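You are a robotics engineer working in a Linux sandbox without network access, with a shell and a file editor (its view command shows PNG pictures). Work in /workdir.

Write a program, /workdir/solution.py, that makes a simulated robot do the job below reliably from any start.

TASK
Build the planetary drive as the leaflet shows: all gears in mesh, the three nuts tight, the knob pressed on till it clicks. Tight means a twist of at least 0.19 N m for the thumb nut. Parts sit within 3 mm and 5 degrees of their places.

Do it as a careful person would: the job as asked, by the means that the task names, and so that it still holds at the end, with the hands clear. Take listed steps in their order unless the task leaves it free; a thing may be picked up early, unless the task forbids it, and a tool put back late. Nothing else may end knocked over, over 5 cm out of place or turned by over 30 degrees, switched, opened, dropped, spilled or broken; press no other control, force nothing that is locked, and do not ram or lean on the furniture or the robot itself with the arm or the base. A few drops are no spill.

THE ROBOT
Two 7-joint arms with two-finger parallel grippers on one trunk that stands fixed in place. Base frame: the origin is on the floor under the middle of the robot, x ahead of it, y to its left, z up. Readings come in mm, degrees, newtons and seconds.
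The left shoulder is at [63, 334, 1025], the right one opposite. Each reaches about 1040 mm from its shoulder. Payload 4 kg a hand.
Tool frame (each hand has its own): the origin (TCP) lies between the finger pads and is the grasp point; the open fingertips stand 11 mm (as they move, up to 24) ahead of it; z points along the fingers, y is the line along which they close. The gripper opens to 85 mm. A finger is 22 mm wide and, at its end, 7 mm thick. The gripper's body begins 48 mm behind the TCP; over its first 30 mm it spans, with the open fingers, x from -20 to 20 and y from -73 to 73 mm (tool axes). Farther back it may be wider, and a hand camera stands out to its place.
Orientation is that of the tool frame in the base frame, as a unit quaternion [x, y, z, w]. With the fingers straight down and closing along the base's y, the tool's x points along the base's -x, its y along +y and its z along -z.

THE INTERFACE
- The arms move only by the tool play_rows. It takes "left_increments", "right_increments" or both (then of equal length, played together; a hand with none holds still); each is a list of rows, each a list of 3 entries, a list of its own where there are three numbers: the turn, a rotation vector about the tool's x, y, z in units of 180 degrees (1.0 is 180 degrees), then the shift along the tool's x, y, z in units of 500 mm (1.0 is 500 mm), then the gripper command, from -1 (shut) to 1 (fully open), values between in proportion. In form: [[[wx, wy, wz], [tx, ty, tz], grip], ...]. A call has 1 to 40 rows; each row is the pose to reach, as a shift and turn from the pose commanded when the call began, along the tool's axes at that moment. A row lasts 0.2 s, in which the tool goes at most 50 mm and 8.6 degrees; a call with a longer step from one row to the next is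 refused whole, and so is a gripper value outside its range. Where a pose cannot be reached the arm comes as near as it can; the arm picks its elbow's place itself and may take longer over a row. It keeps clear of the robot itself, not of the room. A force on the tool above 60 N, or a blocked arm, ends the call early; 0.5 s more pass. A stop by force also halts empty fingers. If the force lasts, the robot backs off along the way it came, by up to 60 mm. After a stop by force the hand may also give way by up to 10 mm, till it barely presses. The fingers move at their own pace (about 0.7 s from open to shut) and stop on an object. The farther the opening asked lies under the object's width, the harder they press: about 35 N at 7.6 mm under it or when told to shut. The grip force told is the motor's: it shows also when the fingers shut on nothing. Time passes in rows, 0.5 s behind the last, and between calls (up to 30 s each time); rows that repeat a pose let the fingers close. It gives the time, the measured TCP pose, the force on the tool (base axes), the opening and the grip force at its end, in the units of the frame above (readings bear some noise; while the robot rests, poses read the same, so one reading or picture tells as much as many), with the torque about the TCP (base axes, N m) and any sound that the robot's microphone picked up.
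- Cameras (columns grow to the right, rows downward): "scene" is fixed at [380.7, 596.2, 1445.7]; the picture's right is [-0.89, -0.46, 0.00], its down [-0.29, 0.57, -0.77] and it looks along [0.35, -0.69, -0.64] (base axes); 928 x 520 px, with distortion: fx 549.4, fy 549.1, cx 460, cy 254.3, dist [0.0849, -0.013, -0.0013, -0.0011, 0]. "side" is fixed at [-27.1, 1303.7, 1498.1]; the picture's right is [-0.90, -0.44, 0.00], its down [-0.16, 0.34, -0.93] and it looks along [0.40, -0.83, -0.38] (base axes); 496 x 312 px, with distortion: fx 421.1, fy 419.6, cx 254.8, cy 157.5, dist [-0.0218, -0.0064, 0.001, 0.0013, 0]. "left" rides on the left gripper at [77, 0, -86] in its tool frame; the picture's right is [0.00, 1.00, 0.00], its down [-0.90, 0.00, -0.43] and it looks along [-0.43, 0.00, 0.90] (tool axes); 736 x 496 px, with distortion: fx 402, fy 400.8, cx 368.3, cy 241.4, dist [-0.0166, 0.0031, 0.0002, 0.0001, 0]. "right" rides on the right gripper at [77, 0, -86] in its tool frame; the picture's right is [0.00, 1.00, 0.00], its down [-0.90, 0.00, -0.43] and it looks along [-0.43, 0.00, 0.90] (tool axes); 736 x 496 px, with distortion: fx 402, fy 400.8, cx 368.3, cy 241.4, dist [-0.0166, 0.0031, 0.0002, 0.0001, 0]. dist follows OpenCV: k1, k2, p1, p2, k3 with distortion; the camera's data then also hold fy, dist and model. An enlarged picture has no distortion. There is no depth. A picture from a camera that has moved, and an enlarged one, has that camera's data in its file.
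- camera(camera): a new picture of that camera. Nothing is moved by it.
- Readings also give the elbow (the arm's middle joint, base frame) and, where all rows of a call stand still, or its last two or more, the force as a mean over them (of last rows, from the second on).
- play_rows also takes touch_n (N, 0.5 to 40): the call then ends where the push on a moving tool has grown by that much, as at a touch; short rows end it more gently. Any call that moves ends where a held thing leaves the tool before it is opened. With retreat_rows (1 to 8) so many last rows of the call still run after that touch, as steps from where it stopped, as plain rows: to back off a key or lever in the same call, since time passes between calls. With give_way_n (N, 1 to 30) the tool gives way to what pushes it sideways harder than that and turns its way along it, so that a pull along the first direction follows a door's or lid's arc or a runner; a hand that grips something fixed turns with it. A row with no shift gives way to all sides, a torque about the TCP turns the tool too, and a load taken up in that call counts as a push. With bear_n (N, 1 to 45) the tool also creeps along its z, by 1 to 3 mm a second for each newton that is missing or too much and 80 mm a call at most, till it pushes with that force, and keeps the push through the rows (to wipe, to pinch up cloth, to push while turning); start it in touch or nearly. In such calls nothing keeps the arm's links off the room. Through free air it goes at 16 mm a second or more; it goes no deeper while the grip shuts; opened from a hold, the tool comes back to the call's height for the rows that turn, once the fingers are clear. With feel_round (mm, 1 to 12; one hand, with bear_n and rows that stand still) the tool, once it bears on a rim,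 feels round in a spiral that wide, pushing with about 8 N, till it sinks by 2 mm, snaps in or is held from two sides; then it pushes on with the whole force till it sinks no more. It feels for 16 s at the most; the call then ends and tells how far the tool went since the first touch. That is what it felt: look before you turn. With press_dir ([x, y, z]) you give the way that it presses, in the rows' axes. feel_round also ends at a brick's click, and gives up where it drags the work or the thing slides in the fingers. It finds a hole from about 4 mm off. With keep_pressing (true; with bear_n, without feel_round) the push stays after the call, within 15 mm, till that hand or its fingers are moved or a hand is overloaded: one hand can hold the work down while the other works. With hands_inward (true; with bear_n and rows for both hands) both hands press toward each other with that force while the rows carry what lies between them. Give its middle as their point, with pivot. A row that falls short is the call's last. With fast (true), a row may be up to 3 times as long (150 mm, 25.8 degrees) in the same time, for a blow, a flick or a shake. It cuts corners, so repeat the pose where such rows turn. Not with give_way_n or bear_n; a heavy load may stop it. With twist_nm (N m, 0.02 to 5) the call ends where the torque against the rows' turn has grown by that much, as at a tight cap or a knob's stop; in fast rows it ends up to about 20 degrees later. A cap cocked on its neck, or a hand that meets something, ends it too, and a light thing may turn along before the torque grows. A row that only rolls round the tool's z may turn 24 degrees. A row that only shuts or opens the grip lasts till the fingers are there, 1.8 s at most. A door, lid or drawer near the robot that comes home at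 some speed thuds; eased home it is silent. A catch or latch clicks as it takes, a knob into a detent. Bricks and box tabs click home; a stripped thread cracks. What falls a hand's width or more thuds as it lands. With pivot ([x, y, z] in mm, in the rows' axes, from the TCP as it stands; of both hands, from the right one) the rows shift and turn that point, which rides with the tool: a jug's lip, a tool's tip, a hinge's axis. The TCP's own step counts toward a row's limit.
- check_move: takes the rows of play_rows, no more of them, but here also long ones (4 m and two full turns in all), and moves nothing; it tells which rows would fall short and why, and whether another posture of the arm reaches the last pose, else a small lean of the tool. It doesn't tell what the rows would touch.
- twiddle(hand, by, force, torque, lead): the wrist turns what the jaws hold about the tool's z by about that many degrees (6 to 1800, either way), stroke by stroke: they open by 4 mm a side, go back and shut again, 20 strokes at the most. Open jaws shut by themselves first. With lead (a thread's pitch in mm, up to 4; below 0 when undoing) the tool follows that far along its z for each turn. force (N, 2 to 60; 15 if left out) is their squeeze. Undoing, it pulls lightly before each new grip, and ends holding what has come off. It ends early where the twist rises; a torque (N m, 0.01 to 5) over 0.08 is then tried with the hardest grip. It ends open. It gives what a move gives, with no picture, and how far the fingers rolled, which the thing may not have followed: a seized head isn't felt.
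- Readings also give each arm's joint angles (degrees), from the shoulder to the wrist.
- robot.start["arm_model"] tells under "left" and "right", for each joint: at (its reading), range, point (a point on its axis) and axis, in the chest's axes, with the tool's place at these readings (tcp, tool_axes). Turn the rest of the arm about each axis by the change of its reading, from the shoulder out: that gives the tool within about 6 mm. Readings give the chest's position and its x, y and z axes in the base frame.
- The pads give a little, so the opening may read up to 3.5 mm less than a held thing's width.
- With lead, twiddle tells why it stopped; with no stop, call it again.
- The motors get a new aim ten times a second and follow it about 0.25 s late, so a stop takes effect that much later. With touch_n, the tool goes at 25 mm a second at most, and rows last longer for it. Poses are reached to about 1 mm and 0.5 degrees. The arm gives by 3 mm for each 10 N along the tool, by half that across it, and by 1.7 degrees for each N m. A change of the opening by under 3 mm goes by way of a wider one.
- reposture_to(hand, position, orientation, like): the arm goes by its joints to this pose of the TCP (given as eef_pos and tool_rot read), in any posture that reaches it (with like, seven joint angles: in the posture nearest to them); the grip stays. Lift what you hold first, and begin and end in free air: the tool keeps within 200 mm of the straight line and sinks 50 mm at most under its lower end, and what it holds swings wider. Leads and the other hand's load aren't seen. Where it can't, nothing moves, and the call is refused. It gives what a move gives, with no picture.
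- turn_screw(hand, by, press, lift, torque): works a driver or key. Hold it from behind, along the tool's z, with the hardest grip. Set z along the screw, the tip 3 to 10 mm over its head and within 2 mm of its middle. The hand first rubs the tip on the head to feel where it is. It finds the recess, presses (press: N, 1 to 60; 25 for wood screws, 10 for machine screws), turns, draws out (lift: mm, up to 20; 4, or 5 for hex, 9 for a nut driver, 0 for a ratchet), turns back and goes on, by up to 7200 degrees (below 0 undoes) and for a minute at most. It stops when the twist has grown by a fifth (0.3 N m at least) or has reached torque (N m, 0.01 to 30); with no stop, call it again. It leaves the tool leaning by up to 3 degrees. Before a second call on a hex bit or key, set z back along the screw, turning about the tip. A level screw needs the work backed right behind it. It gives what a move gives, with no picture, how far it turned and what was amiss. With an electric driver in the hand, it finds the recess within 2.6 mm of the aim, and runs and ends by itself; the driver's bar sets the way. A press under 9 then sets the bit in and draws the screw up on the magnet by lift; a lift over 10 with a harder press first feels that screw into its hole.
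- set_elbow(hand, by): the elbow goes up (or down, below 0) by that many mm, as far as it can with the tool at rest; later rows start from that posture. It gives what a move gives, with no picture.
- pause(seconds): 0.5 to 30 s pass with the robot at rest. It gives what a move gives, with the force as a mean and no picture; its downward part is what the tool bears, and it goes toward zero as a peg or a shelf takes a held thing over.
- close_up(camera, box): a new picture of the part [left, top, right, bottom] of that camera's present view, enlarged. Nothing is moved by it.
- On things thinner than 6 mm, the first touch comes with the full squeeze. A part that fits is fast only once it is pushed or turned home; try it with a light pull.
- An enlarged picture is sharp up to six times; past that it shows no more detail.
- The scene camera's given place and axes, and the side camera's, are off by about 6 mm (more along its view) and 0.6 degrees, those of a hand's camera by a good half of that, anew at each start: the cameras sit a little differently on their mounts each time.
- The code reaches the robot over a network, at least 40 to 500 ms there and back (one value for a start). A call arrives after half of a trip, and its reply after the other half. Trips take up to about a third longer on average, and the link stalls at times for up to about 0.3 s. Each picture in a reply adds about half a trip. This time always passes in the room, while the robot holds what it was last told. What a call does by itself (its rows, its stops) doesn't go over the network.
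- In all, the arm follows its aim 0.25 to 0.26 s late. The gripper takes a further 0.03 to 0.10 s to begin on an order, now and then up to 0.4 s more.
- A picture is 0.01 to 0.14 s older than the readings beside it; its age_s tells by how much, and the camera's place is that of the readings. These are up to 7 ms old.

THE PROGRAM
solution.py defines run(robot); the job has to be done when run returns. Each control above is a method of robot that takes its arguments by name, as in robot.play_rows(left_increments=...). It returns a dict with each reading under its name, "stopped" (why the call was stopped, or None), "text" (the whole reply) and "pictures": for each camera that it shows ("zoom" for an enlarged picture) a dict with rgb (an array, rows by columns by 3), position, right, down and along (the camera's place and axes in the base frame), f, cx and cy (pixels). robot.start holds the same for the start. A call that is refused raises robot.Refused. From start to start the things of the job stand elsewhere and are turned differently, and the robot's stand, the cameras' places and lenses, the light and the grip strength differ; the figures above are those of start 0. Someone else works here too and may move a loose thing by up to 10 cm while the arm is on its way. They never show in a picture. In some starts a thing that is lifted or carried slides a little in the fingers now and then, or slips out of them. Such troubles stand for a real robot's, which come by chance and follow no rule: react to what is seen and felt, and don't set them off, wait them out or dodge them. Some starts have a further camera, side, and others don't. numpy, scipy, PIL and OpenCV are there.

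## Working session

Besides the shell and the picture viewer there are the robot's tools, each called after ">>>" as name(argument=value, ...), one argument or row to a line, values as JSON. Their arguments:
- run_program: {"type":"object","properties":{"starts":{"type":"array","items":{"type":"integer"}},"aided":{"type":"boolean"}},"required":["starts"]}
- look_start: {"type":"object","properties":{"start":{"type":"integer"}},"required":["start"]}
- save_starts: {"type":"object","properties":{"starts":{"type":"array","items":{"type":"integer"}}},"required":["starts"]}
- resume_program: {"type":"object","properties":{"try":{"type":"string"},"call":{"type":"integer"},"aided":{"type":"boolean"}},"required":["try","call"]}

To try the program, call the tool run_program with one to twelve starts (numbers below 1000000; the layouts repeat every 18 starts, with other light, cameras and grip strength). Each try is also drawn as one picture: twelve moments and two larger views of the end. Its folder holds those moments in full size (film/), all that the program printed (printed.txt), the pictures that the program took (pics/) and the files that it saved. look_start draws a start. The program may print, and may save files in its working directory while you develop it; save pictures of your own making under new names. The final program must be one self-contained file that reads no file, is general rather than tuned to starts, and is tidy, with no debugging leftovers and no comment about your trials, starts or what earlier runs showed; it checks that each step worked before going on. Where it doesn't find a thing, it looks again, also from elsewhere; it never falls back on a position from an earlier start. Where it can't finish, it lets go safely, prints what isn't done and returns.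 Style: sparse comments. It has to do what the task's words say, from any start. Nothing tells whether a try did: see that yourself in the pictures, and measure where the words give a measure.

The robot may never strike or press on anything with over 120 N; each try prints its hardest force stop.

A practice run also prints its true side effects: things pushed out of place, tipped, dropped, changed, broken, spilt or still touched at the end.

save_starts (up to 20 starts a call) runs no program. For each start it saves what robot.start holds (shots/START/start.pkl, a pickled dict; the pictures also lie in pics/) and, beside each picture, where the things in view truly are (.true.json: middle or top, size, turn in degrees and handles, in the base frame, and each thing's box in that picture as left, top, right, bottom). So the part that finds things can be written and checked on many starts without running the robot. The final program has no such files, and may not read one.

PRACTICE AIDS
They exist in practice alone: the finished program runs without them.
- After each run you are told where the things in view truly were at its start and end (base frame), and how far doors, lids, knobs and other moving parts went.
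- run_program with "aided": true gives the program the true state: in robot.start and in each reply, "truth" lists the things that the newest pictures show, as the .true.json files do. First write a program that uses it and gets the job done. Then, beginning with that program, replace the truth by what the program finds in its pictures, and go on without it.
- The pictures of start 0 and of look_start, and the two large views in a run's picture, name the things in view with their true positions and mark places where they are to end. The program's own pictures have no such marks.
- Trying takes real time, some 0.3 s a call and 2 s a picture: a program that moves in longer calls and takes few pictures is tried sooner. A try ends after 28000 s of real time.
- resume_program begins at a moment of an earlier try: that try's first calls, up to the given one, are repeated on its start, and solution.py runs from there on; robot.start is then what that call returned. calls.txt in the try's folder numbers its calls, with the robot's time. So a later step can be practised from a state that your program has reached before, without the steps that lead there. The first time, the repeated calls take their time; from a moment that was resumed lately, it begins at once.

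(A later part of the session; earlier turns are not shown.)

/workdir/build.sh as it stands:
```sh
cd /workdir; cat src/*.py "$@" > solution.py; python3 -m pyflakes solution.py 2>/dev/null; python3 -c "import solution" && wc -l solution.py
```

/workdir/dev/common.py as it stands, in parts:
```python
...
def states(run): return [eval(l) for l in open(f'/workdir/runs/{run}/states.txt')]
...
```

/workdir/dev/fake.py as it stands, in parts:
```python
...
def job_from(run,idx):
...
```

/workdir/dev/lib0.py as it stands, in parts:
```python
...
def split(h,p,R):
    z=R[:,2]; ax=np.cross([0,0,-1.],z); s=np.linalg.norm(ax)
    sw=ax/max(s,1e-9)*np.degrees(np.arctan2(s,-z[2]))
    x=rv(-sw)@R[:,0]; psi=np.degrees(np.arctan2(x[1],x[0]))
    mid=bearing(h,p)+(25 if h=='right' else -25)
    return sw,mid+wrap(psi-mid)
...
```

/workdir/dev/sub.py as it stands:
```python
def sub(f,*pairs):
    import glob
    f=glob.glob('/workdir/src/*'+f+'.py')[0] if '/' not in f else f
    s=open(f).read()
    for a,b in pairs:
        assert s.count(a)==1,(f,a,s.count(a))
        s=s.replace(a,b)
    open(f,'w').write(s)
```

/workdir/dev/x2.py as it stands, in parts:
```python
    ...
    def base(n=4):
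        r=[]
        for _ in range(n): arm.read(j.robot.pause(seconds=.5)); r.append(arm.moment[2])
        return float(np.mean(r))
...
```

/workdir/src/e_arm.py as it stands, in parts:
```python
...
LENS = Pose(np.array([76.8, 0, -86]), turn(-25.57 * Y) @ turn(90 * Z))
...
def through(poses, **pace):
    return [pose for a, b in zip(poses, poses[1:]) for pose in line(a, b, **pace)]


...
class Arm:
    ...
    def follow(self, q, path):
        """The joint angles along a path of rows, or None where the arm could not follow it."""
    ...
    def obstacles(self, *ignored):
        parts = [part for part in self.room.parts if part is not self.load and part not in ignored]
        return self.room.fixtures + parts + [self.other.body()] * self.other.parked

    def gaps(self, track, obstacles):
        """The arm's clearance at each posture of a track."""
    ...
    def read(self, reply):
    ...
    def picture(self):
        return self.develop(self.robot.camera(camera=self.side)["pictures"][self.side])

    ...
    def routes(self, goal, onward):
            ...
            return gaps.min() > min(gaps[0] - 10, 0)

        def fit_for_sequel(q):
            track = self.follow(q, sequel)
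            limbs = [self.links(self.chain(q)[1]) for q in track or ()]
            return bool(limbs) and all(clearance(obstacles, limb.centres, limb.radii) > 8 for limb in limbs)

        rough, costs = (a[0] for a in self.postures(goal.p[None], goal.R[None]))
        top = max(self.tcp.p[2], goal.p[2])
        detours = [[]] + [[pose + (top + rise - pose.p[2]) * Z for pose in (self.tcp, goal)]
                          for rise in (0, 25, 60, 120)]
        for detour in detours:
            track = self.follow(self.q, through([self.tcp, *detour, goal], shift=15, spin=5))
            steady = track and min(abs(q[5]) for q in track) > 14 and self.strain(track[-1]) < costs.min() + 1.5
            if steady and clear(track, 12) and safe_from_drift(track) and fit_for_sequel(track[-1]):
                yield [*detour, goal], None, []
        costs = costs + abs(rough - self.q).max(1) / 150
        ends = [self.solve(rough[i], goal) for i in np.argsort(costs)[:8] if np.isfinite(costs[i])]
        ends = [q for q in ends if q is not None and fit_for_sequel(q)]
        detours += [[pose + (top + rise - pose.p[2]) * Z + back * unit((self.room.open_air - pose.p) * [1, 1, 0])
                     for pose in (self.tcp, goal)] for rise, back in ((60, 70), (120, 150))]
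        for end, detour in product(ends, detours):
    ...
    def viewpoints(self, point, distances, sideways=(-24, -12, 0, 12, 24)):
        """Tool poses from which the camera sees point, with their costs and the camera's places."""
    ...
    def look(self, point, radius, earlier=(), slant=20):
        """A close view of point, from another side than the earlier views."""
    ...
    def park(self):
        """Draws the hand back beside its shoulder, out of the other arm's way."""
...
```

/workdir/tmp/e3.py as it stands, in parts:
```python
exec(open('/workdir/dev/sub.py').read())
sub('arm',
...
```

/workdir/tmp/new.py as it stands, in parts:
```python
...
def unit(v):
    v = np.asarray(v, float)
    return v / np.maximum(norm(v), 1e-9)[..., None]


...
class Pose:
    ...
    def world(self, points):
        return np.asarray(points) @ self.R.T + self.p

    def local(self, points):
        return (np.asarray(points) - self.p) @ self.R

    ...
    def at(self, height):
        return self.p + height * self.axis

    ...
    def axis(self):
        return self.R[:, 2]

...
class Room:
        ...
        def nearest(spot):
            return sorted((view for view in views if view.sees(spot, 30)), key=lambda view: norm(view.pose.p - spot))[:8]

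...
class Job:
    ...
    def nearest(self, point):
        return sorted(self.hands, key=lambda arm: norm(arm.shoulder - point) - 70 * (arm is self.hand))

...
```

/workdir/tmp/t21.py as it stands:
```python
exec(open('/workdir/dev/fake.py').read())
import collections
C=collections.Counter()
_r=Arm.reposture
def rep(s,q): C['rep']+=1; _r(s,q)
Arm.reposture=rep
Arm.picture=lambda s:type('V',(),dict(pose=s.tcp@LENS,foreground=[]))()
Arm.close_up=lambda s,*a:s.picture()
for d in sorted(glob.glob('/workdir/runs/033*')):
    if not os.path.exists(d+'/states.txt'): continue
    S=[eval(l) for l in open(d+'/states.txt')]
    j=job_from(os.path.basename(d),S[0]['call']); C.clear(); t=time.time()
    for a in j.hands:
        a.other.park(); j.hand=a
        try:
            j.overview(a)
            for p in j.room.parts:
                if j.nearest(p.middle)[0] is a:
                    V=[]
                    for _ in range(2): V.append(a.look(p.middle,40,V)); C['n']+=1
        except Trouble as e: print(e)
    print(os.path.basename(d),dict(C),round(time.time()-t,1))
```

```bash
cd /workdir && head -8 dev/common.py | cut -c1-200; cat > tmp/t22.py <<'EOF'
exec(open('/workdir/dev/fake.py').read())
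Arm.picture=lambda s:type('V',(),dict(pose=s.tcp@LENS,foreground=[]))()
Arm.close_up=lambda s,*a:s.picture()
d='/workdir/runs/033_start238'
S=[eval(l) for l in open(d+'/states.txt')]
j=job_from(os.path.basename(d),S[0]['call']); print([a.side for a in j.hands], j.room.bench.p, j.room.bench.yaw)
for p in j.room.parts:
    a=j.nearest(p.middle)[0]; a.other.park()
    try:
        V=[]
        for _ in range(2): V.append(a.look(p.middle,40,V))
    except Trouble as e: print(e,p.shape.name,p.pose.p,p.doubt,j.room.bench.local(p.pose.p),np.isfinite(a.viewpoints(p.middle,(175,227,300))[2]).sum(),a.tcp.p,a.gaps([a.q],a.obstacles()))
EOF
python3 tmp/t22.py; grep -m1 spot runs/033_start238/trace.txt; grep '!!' runs/033_start238/trace.txt
```

```text
import glob,json,pickle,os,sys,time
exec(''.join(open(f).read() for f in sorted(glob.glob('/workdir/src/*.py'))))
np.set_printoptions(precision=2,suppress=True,linewidth=190)
def loadpic(f):
    c=json.load(open(f[:-3]+'json')); c['rgb']=cv2.imread(f)[...,::-1]; return c
def mnt(x): return Pose(np.array(x[:3],float),turn(x[3:]))
def draw(view,items,w=600,gamma=.6):
    im=(255*(view.rgb[...,::-1]/255)**gamma).astype('u1').copy()
['left'] [705.54  99.08 740.58] 45.00000000000001
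the left arm finds no way to a viewpoint sun gear [482.1  393.24 740.57] 2.631071040294942 [ 50.   366.    -0.01] 823 [475.19 899.93 824.23] [15.57]
the left arm finds no way to a viewpoint brass bush [813.02 220.7  740.57] 2.5722404470796842 [162.    10.    -0.01] 129 [475.19 899.93 824.23] [15.57]
the left arm finds no way to a viewpoint brass bush [559.88 377.68 748.57] 2.617839415223714 [ 94.   300.     7.99] 776 [475.19 899.93 824.23] [15.57]
the left arm finds no way to a viewpoint brass bush [501.89 449.81 740.57] 2.705189970520838 [104.   392.    -0.01] 742 [475.19 899.93 824.23] [15.57]
59 c30 spot [('gear', 372, 634, 2.5), ('over', 777, 333, 2.7), ('gear', 291, 895, 2.5), ('gear', 150, 734, 2.5), ('gear', 479, 942, 2.5), ('gear', 482, 393, 2.6), ('bush', 813, 221, 2.6), ('bush', 560, 378, 2.6), ('bush', 502, 450, 2.7), ('knob', 284, 719, 2.8), (' nut', 706, 144, 2.5), (' nut', 861, 441, 2.5), (' nut', 440, 447, 2.6)]
```

```bash
cd /workdir && cat >> tmp/t22.py <<'EOF'
    else: continue
    break
print(a.q, j.room.bench.local(a.tcp.p), a.tcp.axis@j.room.bench.R, a.tcp.R[:,0]@j.room.bench.R)
print([(j.room.bench.local(b.pose.world(b.low)).round(),j.room.bench.local(b.pose.world(b.high)).round()) for b in j.room.furniture])
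P,R,c,e=a.viewpoints(p.middle,(175,227,300)); ob=a.obstacles()
for i in np.argsort(c)[:2]:
    goal=Pose(P[i],R[i]); top=max(a.tcp.p[2],goal.p[2]); print('goal',j.room.bench.local(goal.p))
    for rise,back in((0,0),(60,0),(120,0),(60,70),(120,150)):
        w=a.tcp+(top+rise-a.tcp.p[2])*Z+back*unit((j.room.open_air-a.tcp.p)*[1,1,0])
        tr=a.follow(a.q,through([a.tcp,w],shift=15)); print(rise,back,None if tr is None else a.gaps(tr,ob).round())
EOF
python3 tmp/t22.py | tail -14
```

```text
[-52.61  69.05   6.78  28.46  -6.38  82.66  30.26] [403.4  729.17  83.65] [-0. -0. -1.] [ 0.94 -0.33  0.  ]
[(array([  -0., 1020.,    0.]), array([ 524., 3000.,  130.])), (array([ 299., 1020.,    0.]), array([ 524., 3000.,  500.])), (array([325., 215.,   0.]), array([521., 639., 270.])), (array([315., 865.,   0.]), array([ 521., 1019.,  270.])), (array([ 99., 825.,   0.]), array([219., 951.,  30.]))]
goal [ 50.58 365.57 103.84]
0 0 [16. 17. 17.]
60 0 [16. 17. 17. 17. 17. 18. 17.]
120 0 None
60 70 [16. 16. 19. 14.  9.  8. 11. 17. 26.]
120 150 [ 16.  16.  17.  11.   6.   7.  14.  24.  35.  45.  56.  67.  80.  92. 100.]
goal [ 50.29 365.34 103.84]
0 0 [16. 17. 17.]
60 0 [16. 17. 17. 17. 17. 18. 17.]
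120 0 None
60 70 [16. 16. 19. 14.  9.  8. 11. 17. 26.]
120 150 [ 16.  16.  17.  11.   6.   7.  14.  24.  35.  45.  56.  67.  80.  92. 100.]
```

```bash
cd /workdir && cat > tmp/e4.py <<'EOF'
exec(open('/workdir/dev/sub.py').read())
sub('arm',
('''        top = max(self.tcp.p[2], goal.p[2])
''','''        top, bench = max(self.tcp.p[2], goal.p[2]), self.room.bench
'''),
('''                          for rise in (0, 25, 60, 120)]
''','''                          for rise in (0, 25, 60, 120)]
        detours += [[pose + min(180 - bench.local(pose.p)[0], 0) * bench.R[:, 0] for pose in detour]
                    for detour in detours[1::2]]   # round the front of the leaflet
'''))
EOF
python3 tmp/e4.py && sh build.sh && python3 tmp/t21.py
```

```text
2015 solution.py
033_start200 {'n': 36, 'rep': 1} 6.8
033_start211 {'n': 32, 'rep': 2} 6.1
033_start225 {'n': 38} 6.7
033_start233 {'n': 28, 'rep': 2} 5.4
033_start236 {'n': 38} 6.8
033_start238 {'n': 28} 5.9
033_start240 {'n': 32, 'rep': 1} 6.0
033_start241 {'n': 32, 'rep': 1} 5.9
```

```bash
cd /workdir && cat > tmp/t23.py <<'EOF'
exec(open('/workdir/dev/fake.py').read())
Arm.picture=lambda s:type('V',(),dict(pose=s.tcp@LENS,foreground=[]))()
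Arm.close_up=lambda s,*a:s.picture()
seen={}
for d in sorted(glob.glob('/workdir/runs/0[23]*_start*')):
    if os.path.exists(d+'/states.txt'): seen[int(d.split('start')[1])%18]=d
rng=np.random.default_rng(int(sys.argv[1]))
for k,d in sorted(seen.items()):
    if k%2!=int(sys.argv[1])%2: continue
    S=[eval(l) for l in open(d+'/states.txt')]
    j=job_from(os.path.basename(d),S[0]['call']); t=time.time(); bad=[]
    for p in rng.permutation([p for p in j.room.parts if not p.mounted]):
        a=j.nearest(p.middle)[0]
        try:
            a.other.park(); j.hand=a; V=[]
            for _ in range(3): V.append(a.look(p.middle,max(p.shape.radius,p.shape.height/2)+15,V))
            if rng.random()<.3: a.park()
            elif rng.random()<.4: a.look(j.room.base.pose.at(15),82,slant=35)
        except Trouble as e: bad.append((str(e)[4:],j.room.bench.local(p.middle).round(),round(float(p.doubt),1),j.room.bench.local(a.tcp.p).round()))
    print(k,os.path.basename(d),len(j.hands),round(time.time()-t),bad)
EOF
(OMP_NUM_THREADS=1 python3 tmp/t23.py 0 > tmp/o0.txt 2>&1 & OMP_NUM_THREADS=1 python3 tmp/t23.py 1 > tmp/o1.txt 2>&1; wait); cat tmp/o0.txt tmp/o1.txt | cut -c1-400
```

```text
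0 031_start216 2 8 []
2 033_start236 2 9 []
4 033_start238 1 8 []
6 033_start240 2 8 []
8 031_start224 2 10 []
10 031_start208 1 10 []
12 023_start30 2 10 []
14 031_start212 2 10 []
16 031_start214 2 10 []
1 031_start217 2 9 []
3 027_start201 2 9 []
5 023_start23 2 9 []
7 033_start241 2 8 []
9 033_start225 2 9 []
11 027_start209 2 7 []
13 033_start211 2 8 []
15 031_start213 2 8 []
17 033_start233 2 9 []
```

```bash
cd /workdir && rm -rf tmp/src_035 && cp -r src tmp/src_035 && sh build.sh dev/trace.py && cat dev/sum.sh
```

```text
2114 solution.py
for d in /workdir/runs/$1*; do echo "== $d $(tail -1 $d/trace.txt)"; grep -E '!!|  \*|REFUSED|rearrange|set down|survey|Traceback|Error|inserted False|stayed False|pull_up False' $d/trace.txt | grep -v 'snap' | cut -c1-${2:-150} | head -${3:-14}; done
```

>>> run_program(
  starts=[250,251,252,255,257,259,263,264],
)

```text
start 250: the program ran to its end; ended at 1733 s after 796 calls; force stops 0; side effects: none; picture: runs/035_start250/film.png
truly, at the start (base frame, mm): drive base middle [726.0, -107.0, 783.0], turned -92.0 degrees; brass bush middle [637.0, -340.0, 756.0], turned 13.0 degrees; planet gear middle [870.0, 189.0, 747.0], turned 36.0 degrees; brass bush middle [781.0, -299.0, 756.0], turned -38.0 degrees; planet gear middle [568.0, 301.0, 747.0], turned -22.0 degrees; brass bush middle [560.0, -386.0, 748.0], turned 10.0 degrees; planet gear middle [587.0, -91.0, 747.0], turned -25.0 degrees; sun gear middle [598.0, -451.0, 770.0], turned -169.0 degrees; ring gear middle [720.0, 103.0, 755.0], turned -1.0 degrees; gear cover middle [769.0, -451.0, 756.0], turned -132.0 degrees; thumb nut middle [554.0, -330.0, 747.0], turned -109.0 degrees; thumb nut middle [666.0, -263.0, 755.0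], turned -166.0 degrees; thumb nut middle [593.0, -185.0, 747.0], turned -120.0 degrees; hand knob middle [531.0, 98.0, 750.0], turned -174.0 degrees; ring gear board middle [681.0, 133.0, 744.0], turned -92.0 degrees; sun gear board middle [705.0, -367.0, 744.0], turned -90.0 degrees
truly, at the end (base frame, mm): drive base middle [727.0, -107.0, 783.0], turned -92.0 degrees; planet gear middle [704.0, -140.0, 805.0], turned 28.0 degrees; planet gear middle [767.0, -107.0, 805.0], turned -82.0 degrees; planet gear middle [709.0, -71.0, 805.0], turned -22.0 degrees; sun gear middle [726.0, -107.0, 820.0], turned -104.0 degrees; ring gear middle [727.0, -107.0, 805.0], turned 53.0 degrees; gear cover middle [726.0, -107.0, 823.0], turned -92.0 degrees; thumb nut middle [767.0, -108.0, 826.0], turned 77.0 degrees; thumb nut middle [705.0, -141.0, 826.0], turned 127.0 degrees; thumb nut middle [707.0, -71.0, 826.0], turned -142.0 degrees; hand knob middle [726.0, -107.0, 842.0], turned -169.0 degrees; knurled nut middle [636.0, 550.0, 830.0], turned -90.0 degrees; sun gear board middle [705.0, -367.0, 744.0], turned -90.0 degrees; rack jaw middle [670.0, 540.0, 817.0], turned 90.0 degrees; shaft bracket middle [677.0, 550.0, 823.0], turned -90.0 degrees; stripped pinion middle [677.0, 549.0, 795.0], turned 0.0 degrees
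Setback: the ring gear doesn't sit right.
Setback: the ring gear doesn't sit right.
The planetary drive is built.

start 251: the program ran to its end; ended at 1890 s after 743 calls; force stops 0; side effects: none; picture: runs/035_start251/film.png
truly, at the start (base frame, mm): drive base middle [731.0, -93.0, 783.0], turned -88.0 degrees; brass bush middle [568.0, -167.0, 748.0], turned 23.0 degrees; planet gear middle [923.0, 238.0, 747.0], turned -65.0 degrees; brass bush middle [648.0, -364.0, 756.0], turned 94.0 degrees; planet gear middle [596.0, -95.0, 747.0], turned 130.0 degrees; brass bush middle [551.0, -451.0, 748.0], turned 117.0 degrees; planet gear middle [592.0, 167.0, 754.0], turned -11.0 degrees; sun gear middle [559.0, -351.0, 762.0], turned 76.0 degrees; ring gear middle [735.0, 88.0, 755.0], turned -90.0 degrees; gear cover middle [745.0, -407.0, 756.0], turned -92.0 degrees; thumb nut middle [749.0, -511.0, 747.0], turned -143.0 degrees; thumb nut middle [559.0, -294.0, 747.0], turned -128.0 degrees; thumb nut middle [616.0, -485.0, 750.0], turned -9.0 degrees; hand knob middle [567.0, -243.0, 750.0], turned -100.0 degrees; ring gear board middle [707.0, 135.0, 744.0], turned -90.0 degrees; new pinion middle [677.0, 360.0, 754.0], turned -90.0 degrees
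truly, at the end (base frame, mm): drive base middle [731.0, -92.0, 783.0], turned -88.0 degrees; brass bush middle [712.0, -128.0, 806.0], turned 36.0 degrees; planet gear middle [772.0, -91.0, 805.0], turned -70.0 degrees; brass bush middle [772.0, -91.0, 806.0], turned 90.0 degrees; planet gear middle [710.0, -58.0, 805.0], turned 122.0 degrees; brass bush middle [709.0, -58.0, 806.0], turned -146.0 degrees; planet gear middle [712.0, -127.0, 805.0], turned 74.0 degrees; sun gear middle [731.0, -92.0, 820.0], turned 121.0 degrees; ring gear middle [731.0, -92.0, 805.0], turned -54.0 degrees; gear cover middle [731.0, -92.0, 823.0], turned -88.0 degrees; thumb nut middle [771.0, -91.0, 826.0], turned -51.0 degrees; thumb nut middle [710.0, -58.0, 826.0], turned 59.0 degrees; thumb nut middle [712.0, -128.0, 826.0], turned -2.0 degrees; hand knob middle [731.0, -92.0, 842.0], turned -92.0 degrees; sun gear board middle [712.0, -350.0, 744.0], turned -92.0 degrees; rack jaw middle [670.0, 540.0, 817.0], turned 90.0 degrees
The planetary drive is built.

start 252: the program ran to its end; ended at 1687 s after 733 calls; force stops 0; side effects: none; picture: runs/035_start252/film.png
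truly, at the start (base frame, mm): drive base middle [721.0, -102.0, 783.0], turned -83.0 degrees; brass bush middle [656.0, -514.0, 746.0], turned -176.0 degrees; planet gear middle [600.0, 239.0, 755.0], turned 155.0 degrees; brass bush middle [566.0, -261.0, 748.0], turned 59.0 degrees; planet gear middle [578.0, -40.0, 747.0], turned -94.0 degrees; brass bush middle [535.0, -207.0, 748.0], turned -119.0 degrees; planet gear middle [880.0, 164.0, 747.0], turned 167.0 degrees; sun gear middle [528.0, -470.0, 762.0], turned -45.0 degrees; ring gear middle [723.0, 95.0, 755.0], turned -86.0 degrees; gear cover middle [759.0, -443.0, 756.0], turned -73.0 degrees; thumb nut middle [696.0, -319.0, 755.0], turned -129.0 degrees; thumb nut middle [566.0, -149.0, 747.0], turned -112.0 degrees; thumb nut middle [561.0, -304.0, 747.0], turned -90.0 degrees; hand knob middle [583.0, 144.0, 758.0], turned 143.0 degrees; knurled nut middle [636.0, 550.0, 830.0], turned -90.0 degrees; shaft bracket middle [677.0, 550.0, 823.0], turned -90.0 degrees
truly, at the end (base frame, mm): drive base middle [721.0, -102.0, 783.0], turned -83.0 degrees; planet gear middle [704.0, -139.0, 805.0], turned -137.0 degrees; brass bush middle [697.0, -70.0, 806.0], turned 66.0 degrees; planet gear middle [697.0, -70.0, 805.0], turned -89.0 degrees; brass bush middle [705.0, -140.0, 806.0], turned -97.0 degrees; planet gear middle [760.0, -97.0, 805.0], turned 176.0 degrees; sun gear middle [721.0, -102.0, 820.0], turned -24.0 degrees; ring gear middle [721.0, -102.0, 805.0], turned -40.0 degrees; gear cover middle [721.0, -103.0, 823.0], turned -83.0 degrees; thumb nut middle [705.0, -140.0, 826.0], turned -40.0 degrees; thumb nut middle [761.0, -98.0, 826.0], turned -125.0 degrees; thumb nut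 middle [697.0, -70.0, 826.0], turned -106.0 degrees; hand knob middle [721.0, -102.0, 842.0], turned 113.0 degrees; knurled nut middle [636.0, 550.0, 830.0], turned -90.0 degrees; sun gear board middle [706.0, -369.0, 744.0], turned -90.0 degrees; rack jaw middle [670.0, 540.0, 817.0], turned 90.0 degrees
The planetary drive is built.

start 255: the program ran to its end; ended at 1629 s after 719 calls; force stops 0; side effects: none; picture: runs/035_start255/film.png
truly, at the start (base frame, mm): drive base middle [717.0, -109.0, 783.0], turned -94.0 degrees; brass bush middle [769.0, -222.0, 756.0], turned -45.0 degrees; planet gear middle [826.0, 253.0, 753.0], turned 76.0 degrees; brass bush middle [568.0, -390.0, 748.0], turned -144.0 degrees; planet gear middle [563.0, 105.0, 747.0], turned -2.0 degrees; brass bush middle [822.0, -279.0, 756.0], turned -152.0 degrees; planet gear middle [562.0, 272.0, 747.0], turned 84.0 degrees; sun gear middle [592.0, -54.0, 762.0], turned 163.0 degrees; ring gear middle [735.0, 88.0, 755.0], turned -90.0 degrees; gear cover middle [752.0, -398.0, 756.0], turned -88.0 degrees; thumb nut middle [737.0, -299.0, 755.0], turned -176.0 degrees; thumb nut middle [725.0, -513.0, 747.0], turned -66.0 degrees; thumb nut middle [562.0, -129.0, 747.0], turned -119.0 degrees; hand knob middle [582.0, -228.0, 750.0], turned 72.0 degrees; ring gear board middle [707.0, 135.0, 744.0], turned -90.0 degrees; sun gear board middle [715.0, -344.0, 744.0], turned -88.0 degrees
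truly, at the end (base frame, mm): drive base middle [717.0, -109.0, 783.0], turned -94.0 degrees; brass bush middle [699.0, -73.0, 806.0], turned -43.0 degrees; planet gear middle [758.0, -111.0, 805.0], turned 69.0 degrees; brass bush middle [695.0, -142.0, 806.0], turned -104.0 degrees; planet gear middle [700.0, -73.0, 805.0], turned -27.0 degrees; brass bush middle [758.0, -112.0, 806.0], turned -156.0 degrees; planet gear middle [695.0, -143.0, 805.0], turned -3.0 degrees; sun gear middle [717.0, -109.0, 820.0], turned 176.0 degrees; ring gear middle [718.0, -109.0, 805.0], turned -59.0 degrees; gear cover middle [717.0, -109.0, 823.0], turned -94.0 degrees; thumb nut middle [695.0, -143.0, 826.0], turned -138.0 degrees; thumb nut middle [758.0, -112.0, 826.0], turned 18.0 degrees; thumb nut middle [699.0, -73.0, 826.0], turned -146.0 degrees; hand knob middle [717.0, -109.0, 842.0], turned 72.0 degrees; sun gear board middle [715.0, -344.0, 744.0], turned -88.0 degrees; rack jaw middle [670.0, 540.0, 817.0], turned 90.0 degrees
The planetary drive is built.

start 257: the program ran to its end; ended at 1631 s after 720 calls; force stops 0; side effects: none; picture: runs/035_start257/film.png
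truly, at the start (base frame, mm): drive base middle [731.0, -94.0, 783.0], turned -89.0 degrees; brass bush middle [602.0, -108.0, 748.0], turned 54.0 degrees; planet gear middle [856.0, 256.0, 747.0], turned -52.0 degrees; brass bush middle [569.0, -315.0, 748.0], turned 92.0 degrees; planet gear middle [673.0, 249.0, 755.0], turned -90.0 degrees; brass bush middle [537.0, -373.0, 748.0], turned -18.0 degrees; planet gear middle [560.0, 257.0, 755.0], turned -148.0 degrees; sun gear middle [586.0, -204.0, 762.0], turned -21.0 degrees; ring gear middle [701.0, 104.0, 755.0], turned -90.0 degrees; gear cover middle [742.0, -410.0, 756.0], turned -90.0 degrees; thumb nut middle [590.0, -275.0, 750.0], turned 134.0 degrees; thumb nut middle [889.0, -376.0, 747.0], turned 6.0 degrees; thumb nut middle [674.0, -297.0, 755.0], turned 118.0 degrees; hand knob middle [615.0, -41.0, 750.0], turned 110.0 degrees; sun gear board middle [707.0, -355.0, 744.0], turned -90.0 degrees; ring gear board middle [673.0, 151.0, 744.0], turned -90.0 degrees
truly, at the end (base frame, mm): drive base middle [731.0, -94.0, 783.0], turned -89.0 degrees; brass bush middle [710.0, -60.0, 806.0], turned 64.0 degrees; planet gear middle [771.0, -94.0, 805.0], turned -120.0 degrees; brass bush middle [771.0, -94.0, 806.0], turned 166.0 degrees; planet gear middle [712.0, -130.0, 805.0], turned -72.0 degrees; brass bush middle [712.0, -130.0, 806.0], turned -13.0 degrees; planet gear middle [710.0, -60.0, 805.0], turned -69.0 degrees; sun gear middle [731.0, -94.0, 820.0], turned -30.0 degrees; ring gear middle [731.0, -95.0, 805.0], turned -46.0 degrees; gear cover middle [732.0, -95.0, 823.0], turned -90.0 degrees; thumb nut middle [711.0, -130.0, 826.0], turned 54.0 degrees; thumb nut middle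 [772.0, -94.0, 826.0], turned 14.0 degrees; thumb nut middle [710.0, -60.0, 826.0], turned 101.0 degrees; hand knob middle [731.0, -94.0, 842.0], turned 77.0 degrees; knurled nut middle [636.0, 550.0, 830.0], turned -90.0 degrees; rack jaw middle [670.0, 540.0, 817.0], turned 90.0 degrees
Setback: no ring gear lies where one seemed to.
The planetary drive is built.

start 259: the program ran to its end; ended at 1792 s after 742 calls; force stops 0; side effects: pressed on flush door with the arm or base; picture: runs/035_start259/film.png
truly, at the start (base frame, mm): drive base middle [730.0, -57.0, 783.0], turned -95.0 degrees; brass bush middle [560.0, 43.0, 748.0], turned 165.0 degrees; planet gear middle [984.0, 227.0, 747.0], turned 37.0 degrees; brass bush middle [554.0, -205.0, 748.0], turned -104.0 degrees; planet gear middle [695.0, 310.0, 755.0], turned 176.0 degrees; brass bush middle [627.0, -361.0, 756.0], turned -19.0 degrees; planet gear middle [559.0, 162.0, 747.0], turned -28.0 degrees; sun gear middle [599.0, -85.0, 762.0], turned -59.0 degrees; ring gear middle [735.0, 138.0, 755.0], turned -90.0 degrees; gear cover middle [788.0, -378.0, 756.0], turned -86.0 degrees; thumb nut middle [537.0, -113.0, 747.0], turned -167.0 degrees; thumb nut middle [585.0, -464.0, 747.0], turned -8.0 degrees; thumb nut middle [568.0, -287.0, 747.0], turned 114.0 degrees; hand knob middle [602.0, 241.0, 758.0], turned -97.0 degrees; sun gear board middle [707.0, -305.0, 744.0], turned -90.0 degrees
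truly, at the end (base frame, mm): drive base middle [730.0, -57.0, 783.0], turned -95.0 degrees; brass bush middle [713.0, -21.0, 806.0], turned 160.0 degrees; planet gear middle [771.0, -61.0, 805.0], turned 45.0 degrees; brass bush middle [707.0, -91.0, 806.0], turned -109.0 degrees; planet gear middle [706.0, -90.0, 805.0], turned 94.0 degrees; planet gear middle [713.0, -21.0, 805.0], turned -76.0 degrees; sun gear middle [730.0, -58.0, 820.0], turned -100.0 degrees; ring gear middle [730.0, -58.0, 805.0], turned -69.0 degrees; gear cover middle [730.0, -57.0, 823.0], turned -95.0 degrees; thumb nut middle [713.0, -21.0, 826.0], turned -62.0 degrees; thumb nut middle [707.0, -91.0, 826.0], turned 57.0 degrees; thumb nut middle [770.0, -61.0, 826.0], turned -83.0 degrees; hand knob middle [730.0, -58.0, 842.0], turned -101.0 degrees; knurled nut middle [636.0, 600.0, 830.0], turned -90.0 degrees; sun gear board middle [707.0, -305.0, 744.0], turned -90.0 degrees; rack jaw middle [670.0, 590.0, 817.0], turned 90.0 degrees
Setback: no sun gear lies where one seemed to.
Setback: the right arm was stopped: stopped (right hand): the arm was blocked (upper arm on something outside); the commanded pose is now the measured one.
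The planetary drive is built.

start 263: the program ran to its end; ended at 1882 s after 865 calls; force stops 0; side effects: none; picture: runs/035_start263/film.png
truly, at the start (base frame, mm): drive base middle [686.0, -167.0, 783.0], turned 95.0 degrees; brass bush middle [567.0, -195.0, 748.0], turned 163.0 degrees; planet gear middle [718.0, 196.0, 755.0], turned 133.0 degrees; brass bush middle [883.0, -426.0, 748.0], turned 39.0 degrees; planet gear middle [954.0, 143.0, 747.0], turned 139.0 degrees; brass bush middle [603.0, -341.0, 756.0], turned -65.0 degrees; planet gear middle [555.0, -95.0, 747.0], turned -1.0 degrees; sun gear middle [784.0, -388.0, 770.0], turned 44.0 degrees; ring gear middle [731.0, 33.0, 755.0], turned -89.0 degrees; gear cover middle [743.0, -525.0, 756.0], turned 172.0 degrees; thumb nut middle [535.0, -502.0, 747.0], turned -170.0 degrees; thumb nut middle [605.0, -268.0, 752.0], turned 0.0 degrees; thumb nut middle [708.0, -313.0, 755.0], turned 171.0 degrees; hand knob middle [560.0, 246.0, 750.0], turned -62.0 degrees; ring gear board middle [702.0, 80.0, 744.0], turned -89.0 degrees; sun gear board middle [694.0, -420.0, 744.0], turned -95.0 degrees
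truly, at the end (base frame, mm): drive base middle [686.0, -167.0, 783.0], turned 95.0 degrees; brass bush middle [704.0, -130.0, 806.0], turned 160.0 degrees; planet gear middle [645.0, -169.0, 805.0], turned -173.0 degrees; brass bush middle [645.0, -170.0, 806.0], turned 47.0 degrees; planet gear middle [708.0, -201.0, 805.0], turned 139.0 degrees; brass bush middle [709.0, -200.0, 806.0], turned -42.0 degrees; planet gear middle [704.0, -130.0, 805.0], turned 45.0 degrees; sun gear middle [686.0, -167.0, 820.0], turned 30.0 degrees; ring gear middle [686.0, -167.0, 805.0], turned -68.0 degrees; gear cover middle [687.0, -167.0, 823.0], turned -25.0 degrees; thumb nut middle [709.0, -200.0, 826.0], turned -68.0 degrees; thumb nut middle [646.0, -170.0, 826.0], turned -132.0 degrees; thumb nut middle [703.0, -130.0, 826.0], turned -53.0 degrees; hand knob middle [686.0, -167.0, 842.0], turned -84.0 degrees; sun gear board middle [694.0, -420.0, 744.0], turned -95.0 degrees; rack jaw middle [670.0, 490.0, 817.0], turned 90.0 degrees
Setback: the gear cover won't go on.
The planetary drive is built.

start 264: the program ran to its end; ended at 1523 s after 690 calls; force stops 0; side effects: none; picture: runs/035_start264/film.png
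truly, at the start (base frame, mm): drive base middle [710.0, -54.0, 783.0], turned -89.0 degrees; brass bush middle [569.0, 4.0, 748.0], turned 121.0 degrees; planet gear middle [832.0, 256.0, 754.0], turned 86.0 degrees; brass bush middle [569.0, -51.0, 748.0], turned 9.0 degrees; planet gear middle [586.0, 178.0, 752.0], turned 94.0 degrees; brass bush middle [576.0, 122.0, 748.0], turned 135.0 degrees; planet gear middle [591.0, 283.0, 752.0], turned 178.0 degrees; sun gear middle [604.0, -284.0, 770.0], turned 74.0 degrees; ring gear middle [744.0, 137.0, 755.0], turned -90.0 degrees; gear cover middle [732.0, -338.0, 756.0], turned -91.0 degrees; thumb nut middle [705.0, -213.0, 755.0], turned -157.0 degrees; thumb nut middle [545.0, -117.0, 747.0], turned -172.0 degrees; thumb nut middle [557.0, -175.0, 747.0], turned -55.0 degrees; hand knob middle [593.0, -88.0, 750.0], turned 173.0 degrees; sun gear board middle [698.0, -282.0, 744.0], turned -91.0 degrees; ring gear board middle [716.0, 185.0, 744.0], turned -90.0 degrees
truly, at the end (base frame, mm): drive base middle [710.0, -54.0, 783.0], turned -89.0 degrees; brass bush middle [750.0, -53.0, 806.0], turned -119.0 degrees; planet gear middle [689.0, -19.0, 805.0], turned 97.0 degrees; brass bush middle [689.0, -19.0, 806.0], turned 10.0 degrees; planet gear middle [691.0, -89.0, 805.0], turned 98.0 degrees; brass bush middle [691.0, -89.0, 806.0], turned 143.0 degrees; planet gear middle [750.0, -53.0, 805.0], turned 145.0 degrees; sun gear middle [710.0, -54.0, 820.0], turned 121.0 degrees; ring gear middle [711.0, -54.0, 805.0], turned -63.0 degrees; gear cover middle [710.0, -54.0, 823.0], turned -89.0 degrees; thumb nut middle [691.0, -89.0, 826.0], turned -117.0 degrees; thumb nut middle [751.0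, -53.0, 826.0], turned -178.0 degrees; thumb nut middle [689.0, -19.0, 826.0], turned -19.0 degrees; hand knob middle [710.0, -54.0, 842.0], turned 174.0 degrees; knurled nut middle [636.0, 600.0, 830.0], turned -90.0 degrees; sun gear board middle [698.0, -282.0, 744.0], turned -91.0 degrees
The planetary drive is built.
```

```bash
cd /workdir; sh dev/sum.sh 035 150 8; grep -B8 -A5 "blocked" runs/035_start259/trace.txt | cut -c1-200
```

```text
== /workdir/runs/035_start250 1733 c796 END
617 c340 !! confirm the ring gear doesn't sit right
689 c378 !! confirm the ring gear doesn't sit right
787 c435   stayed False 0
1368 c653   * play_rows None None OOR
== /workdir/runs/035_start251 1890 c743 END
724 c348   stayed False 0
1441 c586 rearrange
1492 c603   set down False
1507 c610 rearrange
1546 c625   set down True
== /workdir/runs/035_start252 1687 c733 END
174 c81 rearrange
213 c98   set down False
228 c105 rearrange
261 c120   set down True
736 c388   stayed False 0
== /workdir/runs/035_start255 1629 c719 END
590 c330   stayed False 0
== /workdir/runs/035_start257 1631 c720 END
548 c303 !! carry_out no ring gear lies where one seemed to
642 c359   stayed False 0
== /workdir/runs/035_start259 1791 c742 END
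546 c276 !! carry_out no sun gear lies where one seemed to
713 c367   stayed False 0
1390 c600   * reposture_to None stopped (right hand): the arm was blocked (upper arm on something outside); the commanded pose is now the meas 
1390 c600 !! offer the right arm was stopped: stopped (right hand): the arm was blocked (upper arm on something outside); the commanded pose is now th
1393 c601   * pause thud None 
== /workdir/runs/035_start263 1882 c865 END
595 c353   inserted False [-0.32 -1.3  11.12]
639 c372   inserted False [ 0.18 -0.04 10.65]
651 c380   stayed False 0
694 c396   inserted False [ 0.01 -1.95 11.53]
703 c402 !! carry_out the gear cover won't go on
720 c410   set down True
790 c443   inserted False [ 0.39 -0.27 11.24]
833 c462   inserted False [ 0.74 -0.8   6.29]
== /workdir/runs/035_start264 1522 c690 END
604 c338   stayed False 0
1334 c580 STEP 11 thumb nut
1344 c583    elbow right 5 [ 2. 11. -5.] [ 26.  42.  43. 123. -98.  22.  81.] [ 24.  41.  40. 122. -97.  20.  80.]
1348 c586   locate thumb nut 2 [ 585.27 -464.5   740.73] tilt 1 0.71
1369 c593      {'touch_n': 5}  [ 586.7 -450.4  768.7] [-0.5  0.2 -0.3] 35.3
1369 c593   reach right thumb nut lean 40 world 40 cost 4.21 glance 0.88 ()
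1373 c595      {'touch_n': 5}  [ 587.3 -450.2  779.1] [-0.6  0.   0.2] 24.7
1375 c596   inland 69 [0. 0. 0.] [51. 20. 38.]
1378 c598   load [-0.14  0.03  0.21] [0.01 0.73 0.01] [0.79, 0.81] 0.81 24.7
1390 c600   * reposture_to None stopped (right hand): the arm was blocked (upper arm on something outside); the commanded pose is now the meas 
1390 c600 !! offer the right arm was stopped: stopped (right hand): the arm was blocked (upper arm on something outside); the commanded pose is now the measured one
1390 c600 recover
1393 c601   * pause thud None 
1402 c608 spot [(' nut', 733, -328, 2.6)]
1402 c608 STEP 11 thumb nut
1408 c612   inspect right [ 0.14 -0.27 -0.01] -0.01 0.86 0.64
```

```bash
cd /workdir && sed -n '/STEP 7/,/STEP 9/p' runs/035_start263/trace.txt | cut -c1-170 | head -120; sed -n 596,602p runs/035_start259/calls.txt; ls runs/035_start259/film
```

```text
494 c295 STEP 7 ring gear
499 c299   locate ring gear 2 [730.61  34.13 748.48] tilt 0 0.75
508 c304      {'touch_n': 5}  [673.9  -1.9 778.8] [ 0.7  0.5 -0.3] 25.4
508 c304   reach right ring gear lean 16 world 16 cost 1.37 glance 0.8 ()
512 c306      {'touch_n': 5}  [674.3  -1.6 786.9] [ 0.   0.3 -2.1] 15.2
514 c307   inland 213 [ 0.  0. 38.] [ 0.  0. 38.]
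515 c309   load [ 6.59 -0.2  -2.38] [ 1.47 -2.18  3.96] [0.3, 0.61] 0.61 15.2
518 c311   stayed True 0.7
518 c312   load [-1.14 -0.19  4.24] [-3.38  1.73 -0.79] [0.69, 0.84] 0.84 15.2
521 c314   load [-0.06  0.12  0.17] [ 0.13  0.17 -0.01] [0.85, 0.85] 0.85 15.2
522 c315   offer [ 643.73 -220.95  829.46]
524 c316      {'touch_n': 4} STOP [ 644.5 -221.   842.9] [ 0.4  0.3 -0.9] 15.2
527 c317      {'touch_n': 4}  [ 643.7 -220.1  829. ] [-0.8  0.2  0.8] 15.2
527 c317   inserted True [-0.01  0.85  0.36]
536 c324   inspect right [-0.03  0.17  0.03] 0.03 0.66 0.66
536 c324   seated [-0.71  0.22 -0.21] 0.15 0.81
536 c324 STEP 8 gear cover
542 c328   locate gear cover 2 [ 742.7  -524.56  749.2 ] tilt 0 0.89
551 c333      {'touch_n': 5}  [ 743.2 -519.8  783.5] [-0.1 -0.2 -0.3] 32.0
551 c333   reach right gear cover lean 32 world 32 cost 1.54 glance 0.87 ()
555 c335      {'touch_n': 5}  [ 743.  -521.9  793.2] [-0.8  0.3 -1. ] 21.4
556 c336   inland 225 [ 0.  0. 38.] [ 0.  0. 38.]
558 c338   load [-0.36 -0.14  0.16] [-0.06  0.03  0.05] [0.88, 0.88] 0.88 21.4
564 c342   stayed True 0
564 c343   load [-0.27  0.05 -0.32] [-0.19 -0.09  0.57] [0.62, 0.63] 0.63 21.4
566 c345   load [-0.25 -0.04  0.28] [0.2  0.25 0.07] [0.66, 0.67] 0.67 21.4
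567 c346   offer [ 683.14 -164.1   851.5 ]
570 c347      {'touch_n': 4} STOP [ 682.5 -164.   862.3] [-0.6  0.3  1.2] 21.4
572 c348      {'touch_n': 5} STOP [ 682.4 -163.9  862.3] [-1.2 -0.6  0.1] 21.4
579 c349      {'bear_n': 3}  [ 682.6 -164.6  862.1] [1.  0.8 1.6] 20.2
580 c350      {'touch_n': 7} STOP [ 682.6 -164.6  862.1] [-0.2  0.7  0.2] 20.2
587 c351      {'bear_n': 3}  [ 683.3 -164.8  861.9] [ 0.1 -0.2  1.7] 20.2
589 c352      {'touch_n': 10} STOP [ 683.5 -163.6  862.1] [-0.3 -0.6  0.9] 20.2
595 c353      {'bear_n': 3}  [ 682.8 -165.4  861.8] [-1.2 -0.5  3.6] 20.2
595 c353   inserted False [-0.32 -1.3  11.12]
597 c354      {'touch_n': 5}  [ 683.  -165.6  870.5] [ 0.6 -0.7 -2. ] 20.2
605 c359   inspect right [0.15 0.17 0.08] -0.07 0.7 0.7
608 c361   stayed True 0
608 c362   load [-3.25  0.08  2.89] [-0.78 -0.27  0.43] [0.55, 0.57] 0.57 20.2
610 c364   load [-0.23 -0.01  0.24] [0.16 0.26 0.02] [0.59, 0.59] 0.59 20.2
611 c365   offer [ 684.14 -164.97  856.06]
613 c366      {'touch_n': 4} STOP [ 684.7 -164.7  867. ] [ 0.8 -0.1 -0.2] 20.2
615 c367      {'touch_n': 5} STOP [ 684.8 -164.5  867. ] [-0.4 -0.2  1. ] 20.2
622 c368      {'bear_n': 3}  [ 683.8 -166.1  866.7] [0.4 0.5 0.9] 20.2
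623 c369      {'touch_n': 7} STOP [ 683.5 -166.   866.7] [-0.4  1.1  0.9] 20.2
630 c370      {'bear_n': 3}  [ 684.  -166.   866.5] [ 0.2 -0.5  1.9] 20.2
632 c371      {'touch_n': 10} STOP [ 683.9 -165.2  866.1] [-1.  -0.2  1. ] 20.2
639 c372      {'bear_n': 3}  [ 684.3 -165.   865.9] [ 0.2 -0.4  1.5] 20.2
639 c372   inserted False [ 0.18 -0.04 10.65]
641 c373      {'touch_n': 5}  [ 685.1 -164.4  875.9] [ 0.   0.3 -1.1] 20.2
648 c378   inspect right [-0.01 -0.15 -0.08] -0.04 0.69 0.7
651 c380   stayed False 0
657 c384   inspect right [ 0.05 -0.04 -0.05] -0.04 0.68 0.68
660 c386   load [ 0.84  0.07 -1.19] [-0.43 -0.32 -0.2 ] [0.54, 0.54] 0.57 20.2
664 c388   load [-0.25 -0.06  0.31] [-0.    0.19  0.5 ] [0.56, 0.56] 0.56 20.2
665 c389   offer [ 684.01 -165.17  854.88]
668 c390      {'touch_n': 4} STOP [ 683.4 -165.2  866.1] [-0.9 -0.1  0.2] 20.2
670 c391      {'touch_n': 5} STOP [ 683.4 -165.2  866.1] [ 0.4  0.1 -0.4] 20.2
676 c392      {'bear_n': 3}  [ 684.5 -165.6  865.9] [0.  0.4 2.1] 20.2
678 c393      {'touch_n': 7} STOP [ 684.1 -164.5  865.7] [-0.1 -0.1  0.5] 20.2
685 c394      {'bear_n': 3}  [ 683.6 -165.4  865.6] [-1.  -1.3  2.8] 20.2
687 c395      {'touch_n': 10} STOP [ 683.4 -164.9  865.7] [-0.6  0.2  0.9] 20.2
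694 c396      {'bear_n': 3}  [ 684.  -167.1  865.6] [ 1.4 -0.1  3. ] 20.2
694 c396   inserted False [ 0.01 -1.95 11.53]
696 c397      {'touch_n': 5}  [ 683.2 -165.4  875. ] [-0.4  0.3 -1.3] 20.2
703 c402   inspect right [-0.18 -0.08  0.19] 0.02 0.7 0.7
703 c402 !! carry_out the gear cover won't go on
703 c402 recover
709 c404      {'touch_n': 5}  [696.6 -63.8 877.3] [-0.3  0.7 -1. ] 20.2
717 c408      {'touch_n': 2.5} STOP [649.8  72.5 786.9] [0.3 1.2 0.7] 20.2
720 c410   set down True
720 c410 STEP 8 gear cover
732 c416   inspect left [-0.27 -0.08  0.71] -0.01 0.65 0.65
737 c420   locate gear cover 2 [651.08  69.78 750.01] tilt 0 0.92
746 c425      {'touch_n': 5}  [652.8  70.5 781.9] [-0.5  0.1  0.1] 31.5
746 c425   reach left gear cover lean 24 world 24 cost 1.25 glance 0.93 ()
749 c427      {'touch_n': 5}  [651.4  70.5 792. ] [ 0.3  0.1 -1.5] 20.2
750 c428   inland 133 [ 0.  0. 38.] [ 0.  0. 38.]
752 c430   load [-1.15  0.1  -0.05] [ 0.51 -0.51 -0.58] [0.59, 0.63] 0.63 20.2
758 c432   stayed True 0
758 c433   load [-0.2   0.01  0.13] [-0.12  0.2   0.13] [0.62, 0.62] 0.62 20.2
760 c435   load [ 0.05 -0.02 -0.09] [-0.01 -0.09 -0.02] [0.6, 0.6] 0.6 20.2
761 c436   offer [ 685.34 -167.25  850.12]
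764 c437      {'touch_n': 4} STOP [ 685.  -168.   860.8] [-0.2  0.3  0.4] 20.2
765 c438      {'touch_n': 5} STOP [ 685.1 -167.2  860.7] [-0.2  0.7 -0.2] 20.2
772 c439      {'bear_n': 3}  [ 685.6 -167.7  860.6] [-1.9 -0.2  1.9] 20.2
774 c440      {'touch_n': 7} STOP [ 686.2 -168.   860.5] [0.4 0.8 1. ] 20.2
780 c441      {'bear_n': 3}  [ 686.5 -167.4  860.4] [ 0.9 -1.   3.4] 20.2
783 c442      {'touch_n': 10} STOP [ 686.3 -167.2  860.4] [0.1 0.4 1.8] 20.2
790 c443      {'bear_n': 3}  [ 686.1 -167.2  860.3] [-1.1  0.7  2.4] 20.2
790 c443   inserted False [ 0.39 -0.27 11.24]
792 c444      {'touch_n': 5}  [ 687.1 -166.8  869.1] [ 0.  -0.4 -0.9] 20.2
797 c449   inspect left [-0.05 -0.37 -0.24] 0.24 0.68 0.68
801 c451   stayed True 0
801 c452   load [ 0.1   0.12 -0.43] [ 0.49 -0.02 -1.45] [0.55, 0.63] 0.63 20.2
803 c454   load [-0.18 -0.01  0.18] [0.13 0.33 0.  ] [0.61, 0.61] 0.61 20.2
804 c455   offer [ 685.6  -167.52  849.68]
807 c456      {'touch_n': 4} STOP [ 686.3 -167.8  860.5] [0.1 0.2 0.8] 20.2
809 c457      {'touch_n': 5} STOP [ 686.5 -167.4  860.5] [-1.   0.3  1. ] 20.2
816 c458      {'bear_n': 3}  [ 685.7 -166.7  860.5] [0.1 1.3 3.1] 20.2
817 c459      {'touch_n': 7} STOP [ 685.7 -167.2  860.5] [-0.4  0.8  2. ] 20.2
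824 c460      {'bear_n': 3}  [ 685.5 -167.1  860.4] [-0.9  0.   1.1] 20.2
826 c461      {'touch_n': 10} STOP [ 687.8 -166.6  858.5] [ 0.3  0.3 -0.2] 20.8
833 c462      {'bear_n': 3}  [ 686.7 -168.   854.9] [ 2.7  0.  -1.5] 20.3
833 c462   inserted False [ 0.74 -0.8   6.29]
835 c463      {'touch_n': 5}  [ 685.7 -167.2  865.4] [-0.3 -0.4 -1.5] 20.3
841 c468   inspect left [ 0.04  0.02 -0.04] -0.19 0.7 0.7
844 c470   stayed True 0
844 c471   load [ 0.22 -0.08 -0.98] [ 0.42 -6.66 -1.46] [0.49, 0.9] 0.9 20.3
847 c473   load [-0.02  0.   -0.04] [0.02 0.01 0.  ] [0.88, 0.89] 0.89 20.3
848 c474   offer [ 683.1  -167.66  848.5 ]
852 c475      {'touch_n': 4} STOP [ 683.9 -167.4  847.3] [ 0.1 -0.6  0.8] 20.3
852 c475   inserted True [ 0.43 -0.06 -0.12]
861 c482   inspect left [ 0.01  0.15 -0.07] 0.06 0.85 0.69
861 c482   seated [ 0.57  0.37 -0.  ] 0.3 0.85
861 c482 STEP 9 thumb nut
596 1374.8 s play_rows
597 1377.5 s play_rows
598 1377.8 s close_up
599 1379.8 s play_rows
600 1390.0 s reposture_to
601 1393.2 s pause
602 1397.0 s reposture_to
00_0s.png
01_60s.png
02_112s.png
03_172s.png
04_270s.png
05_422s.png
06_645s.png
07_842s.png
08_1039s.png
09_1224s.png
10_1513s.png
11_1792s.png
```

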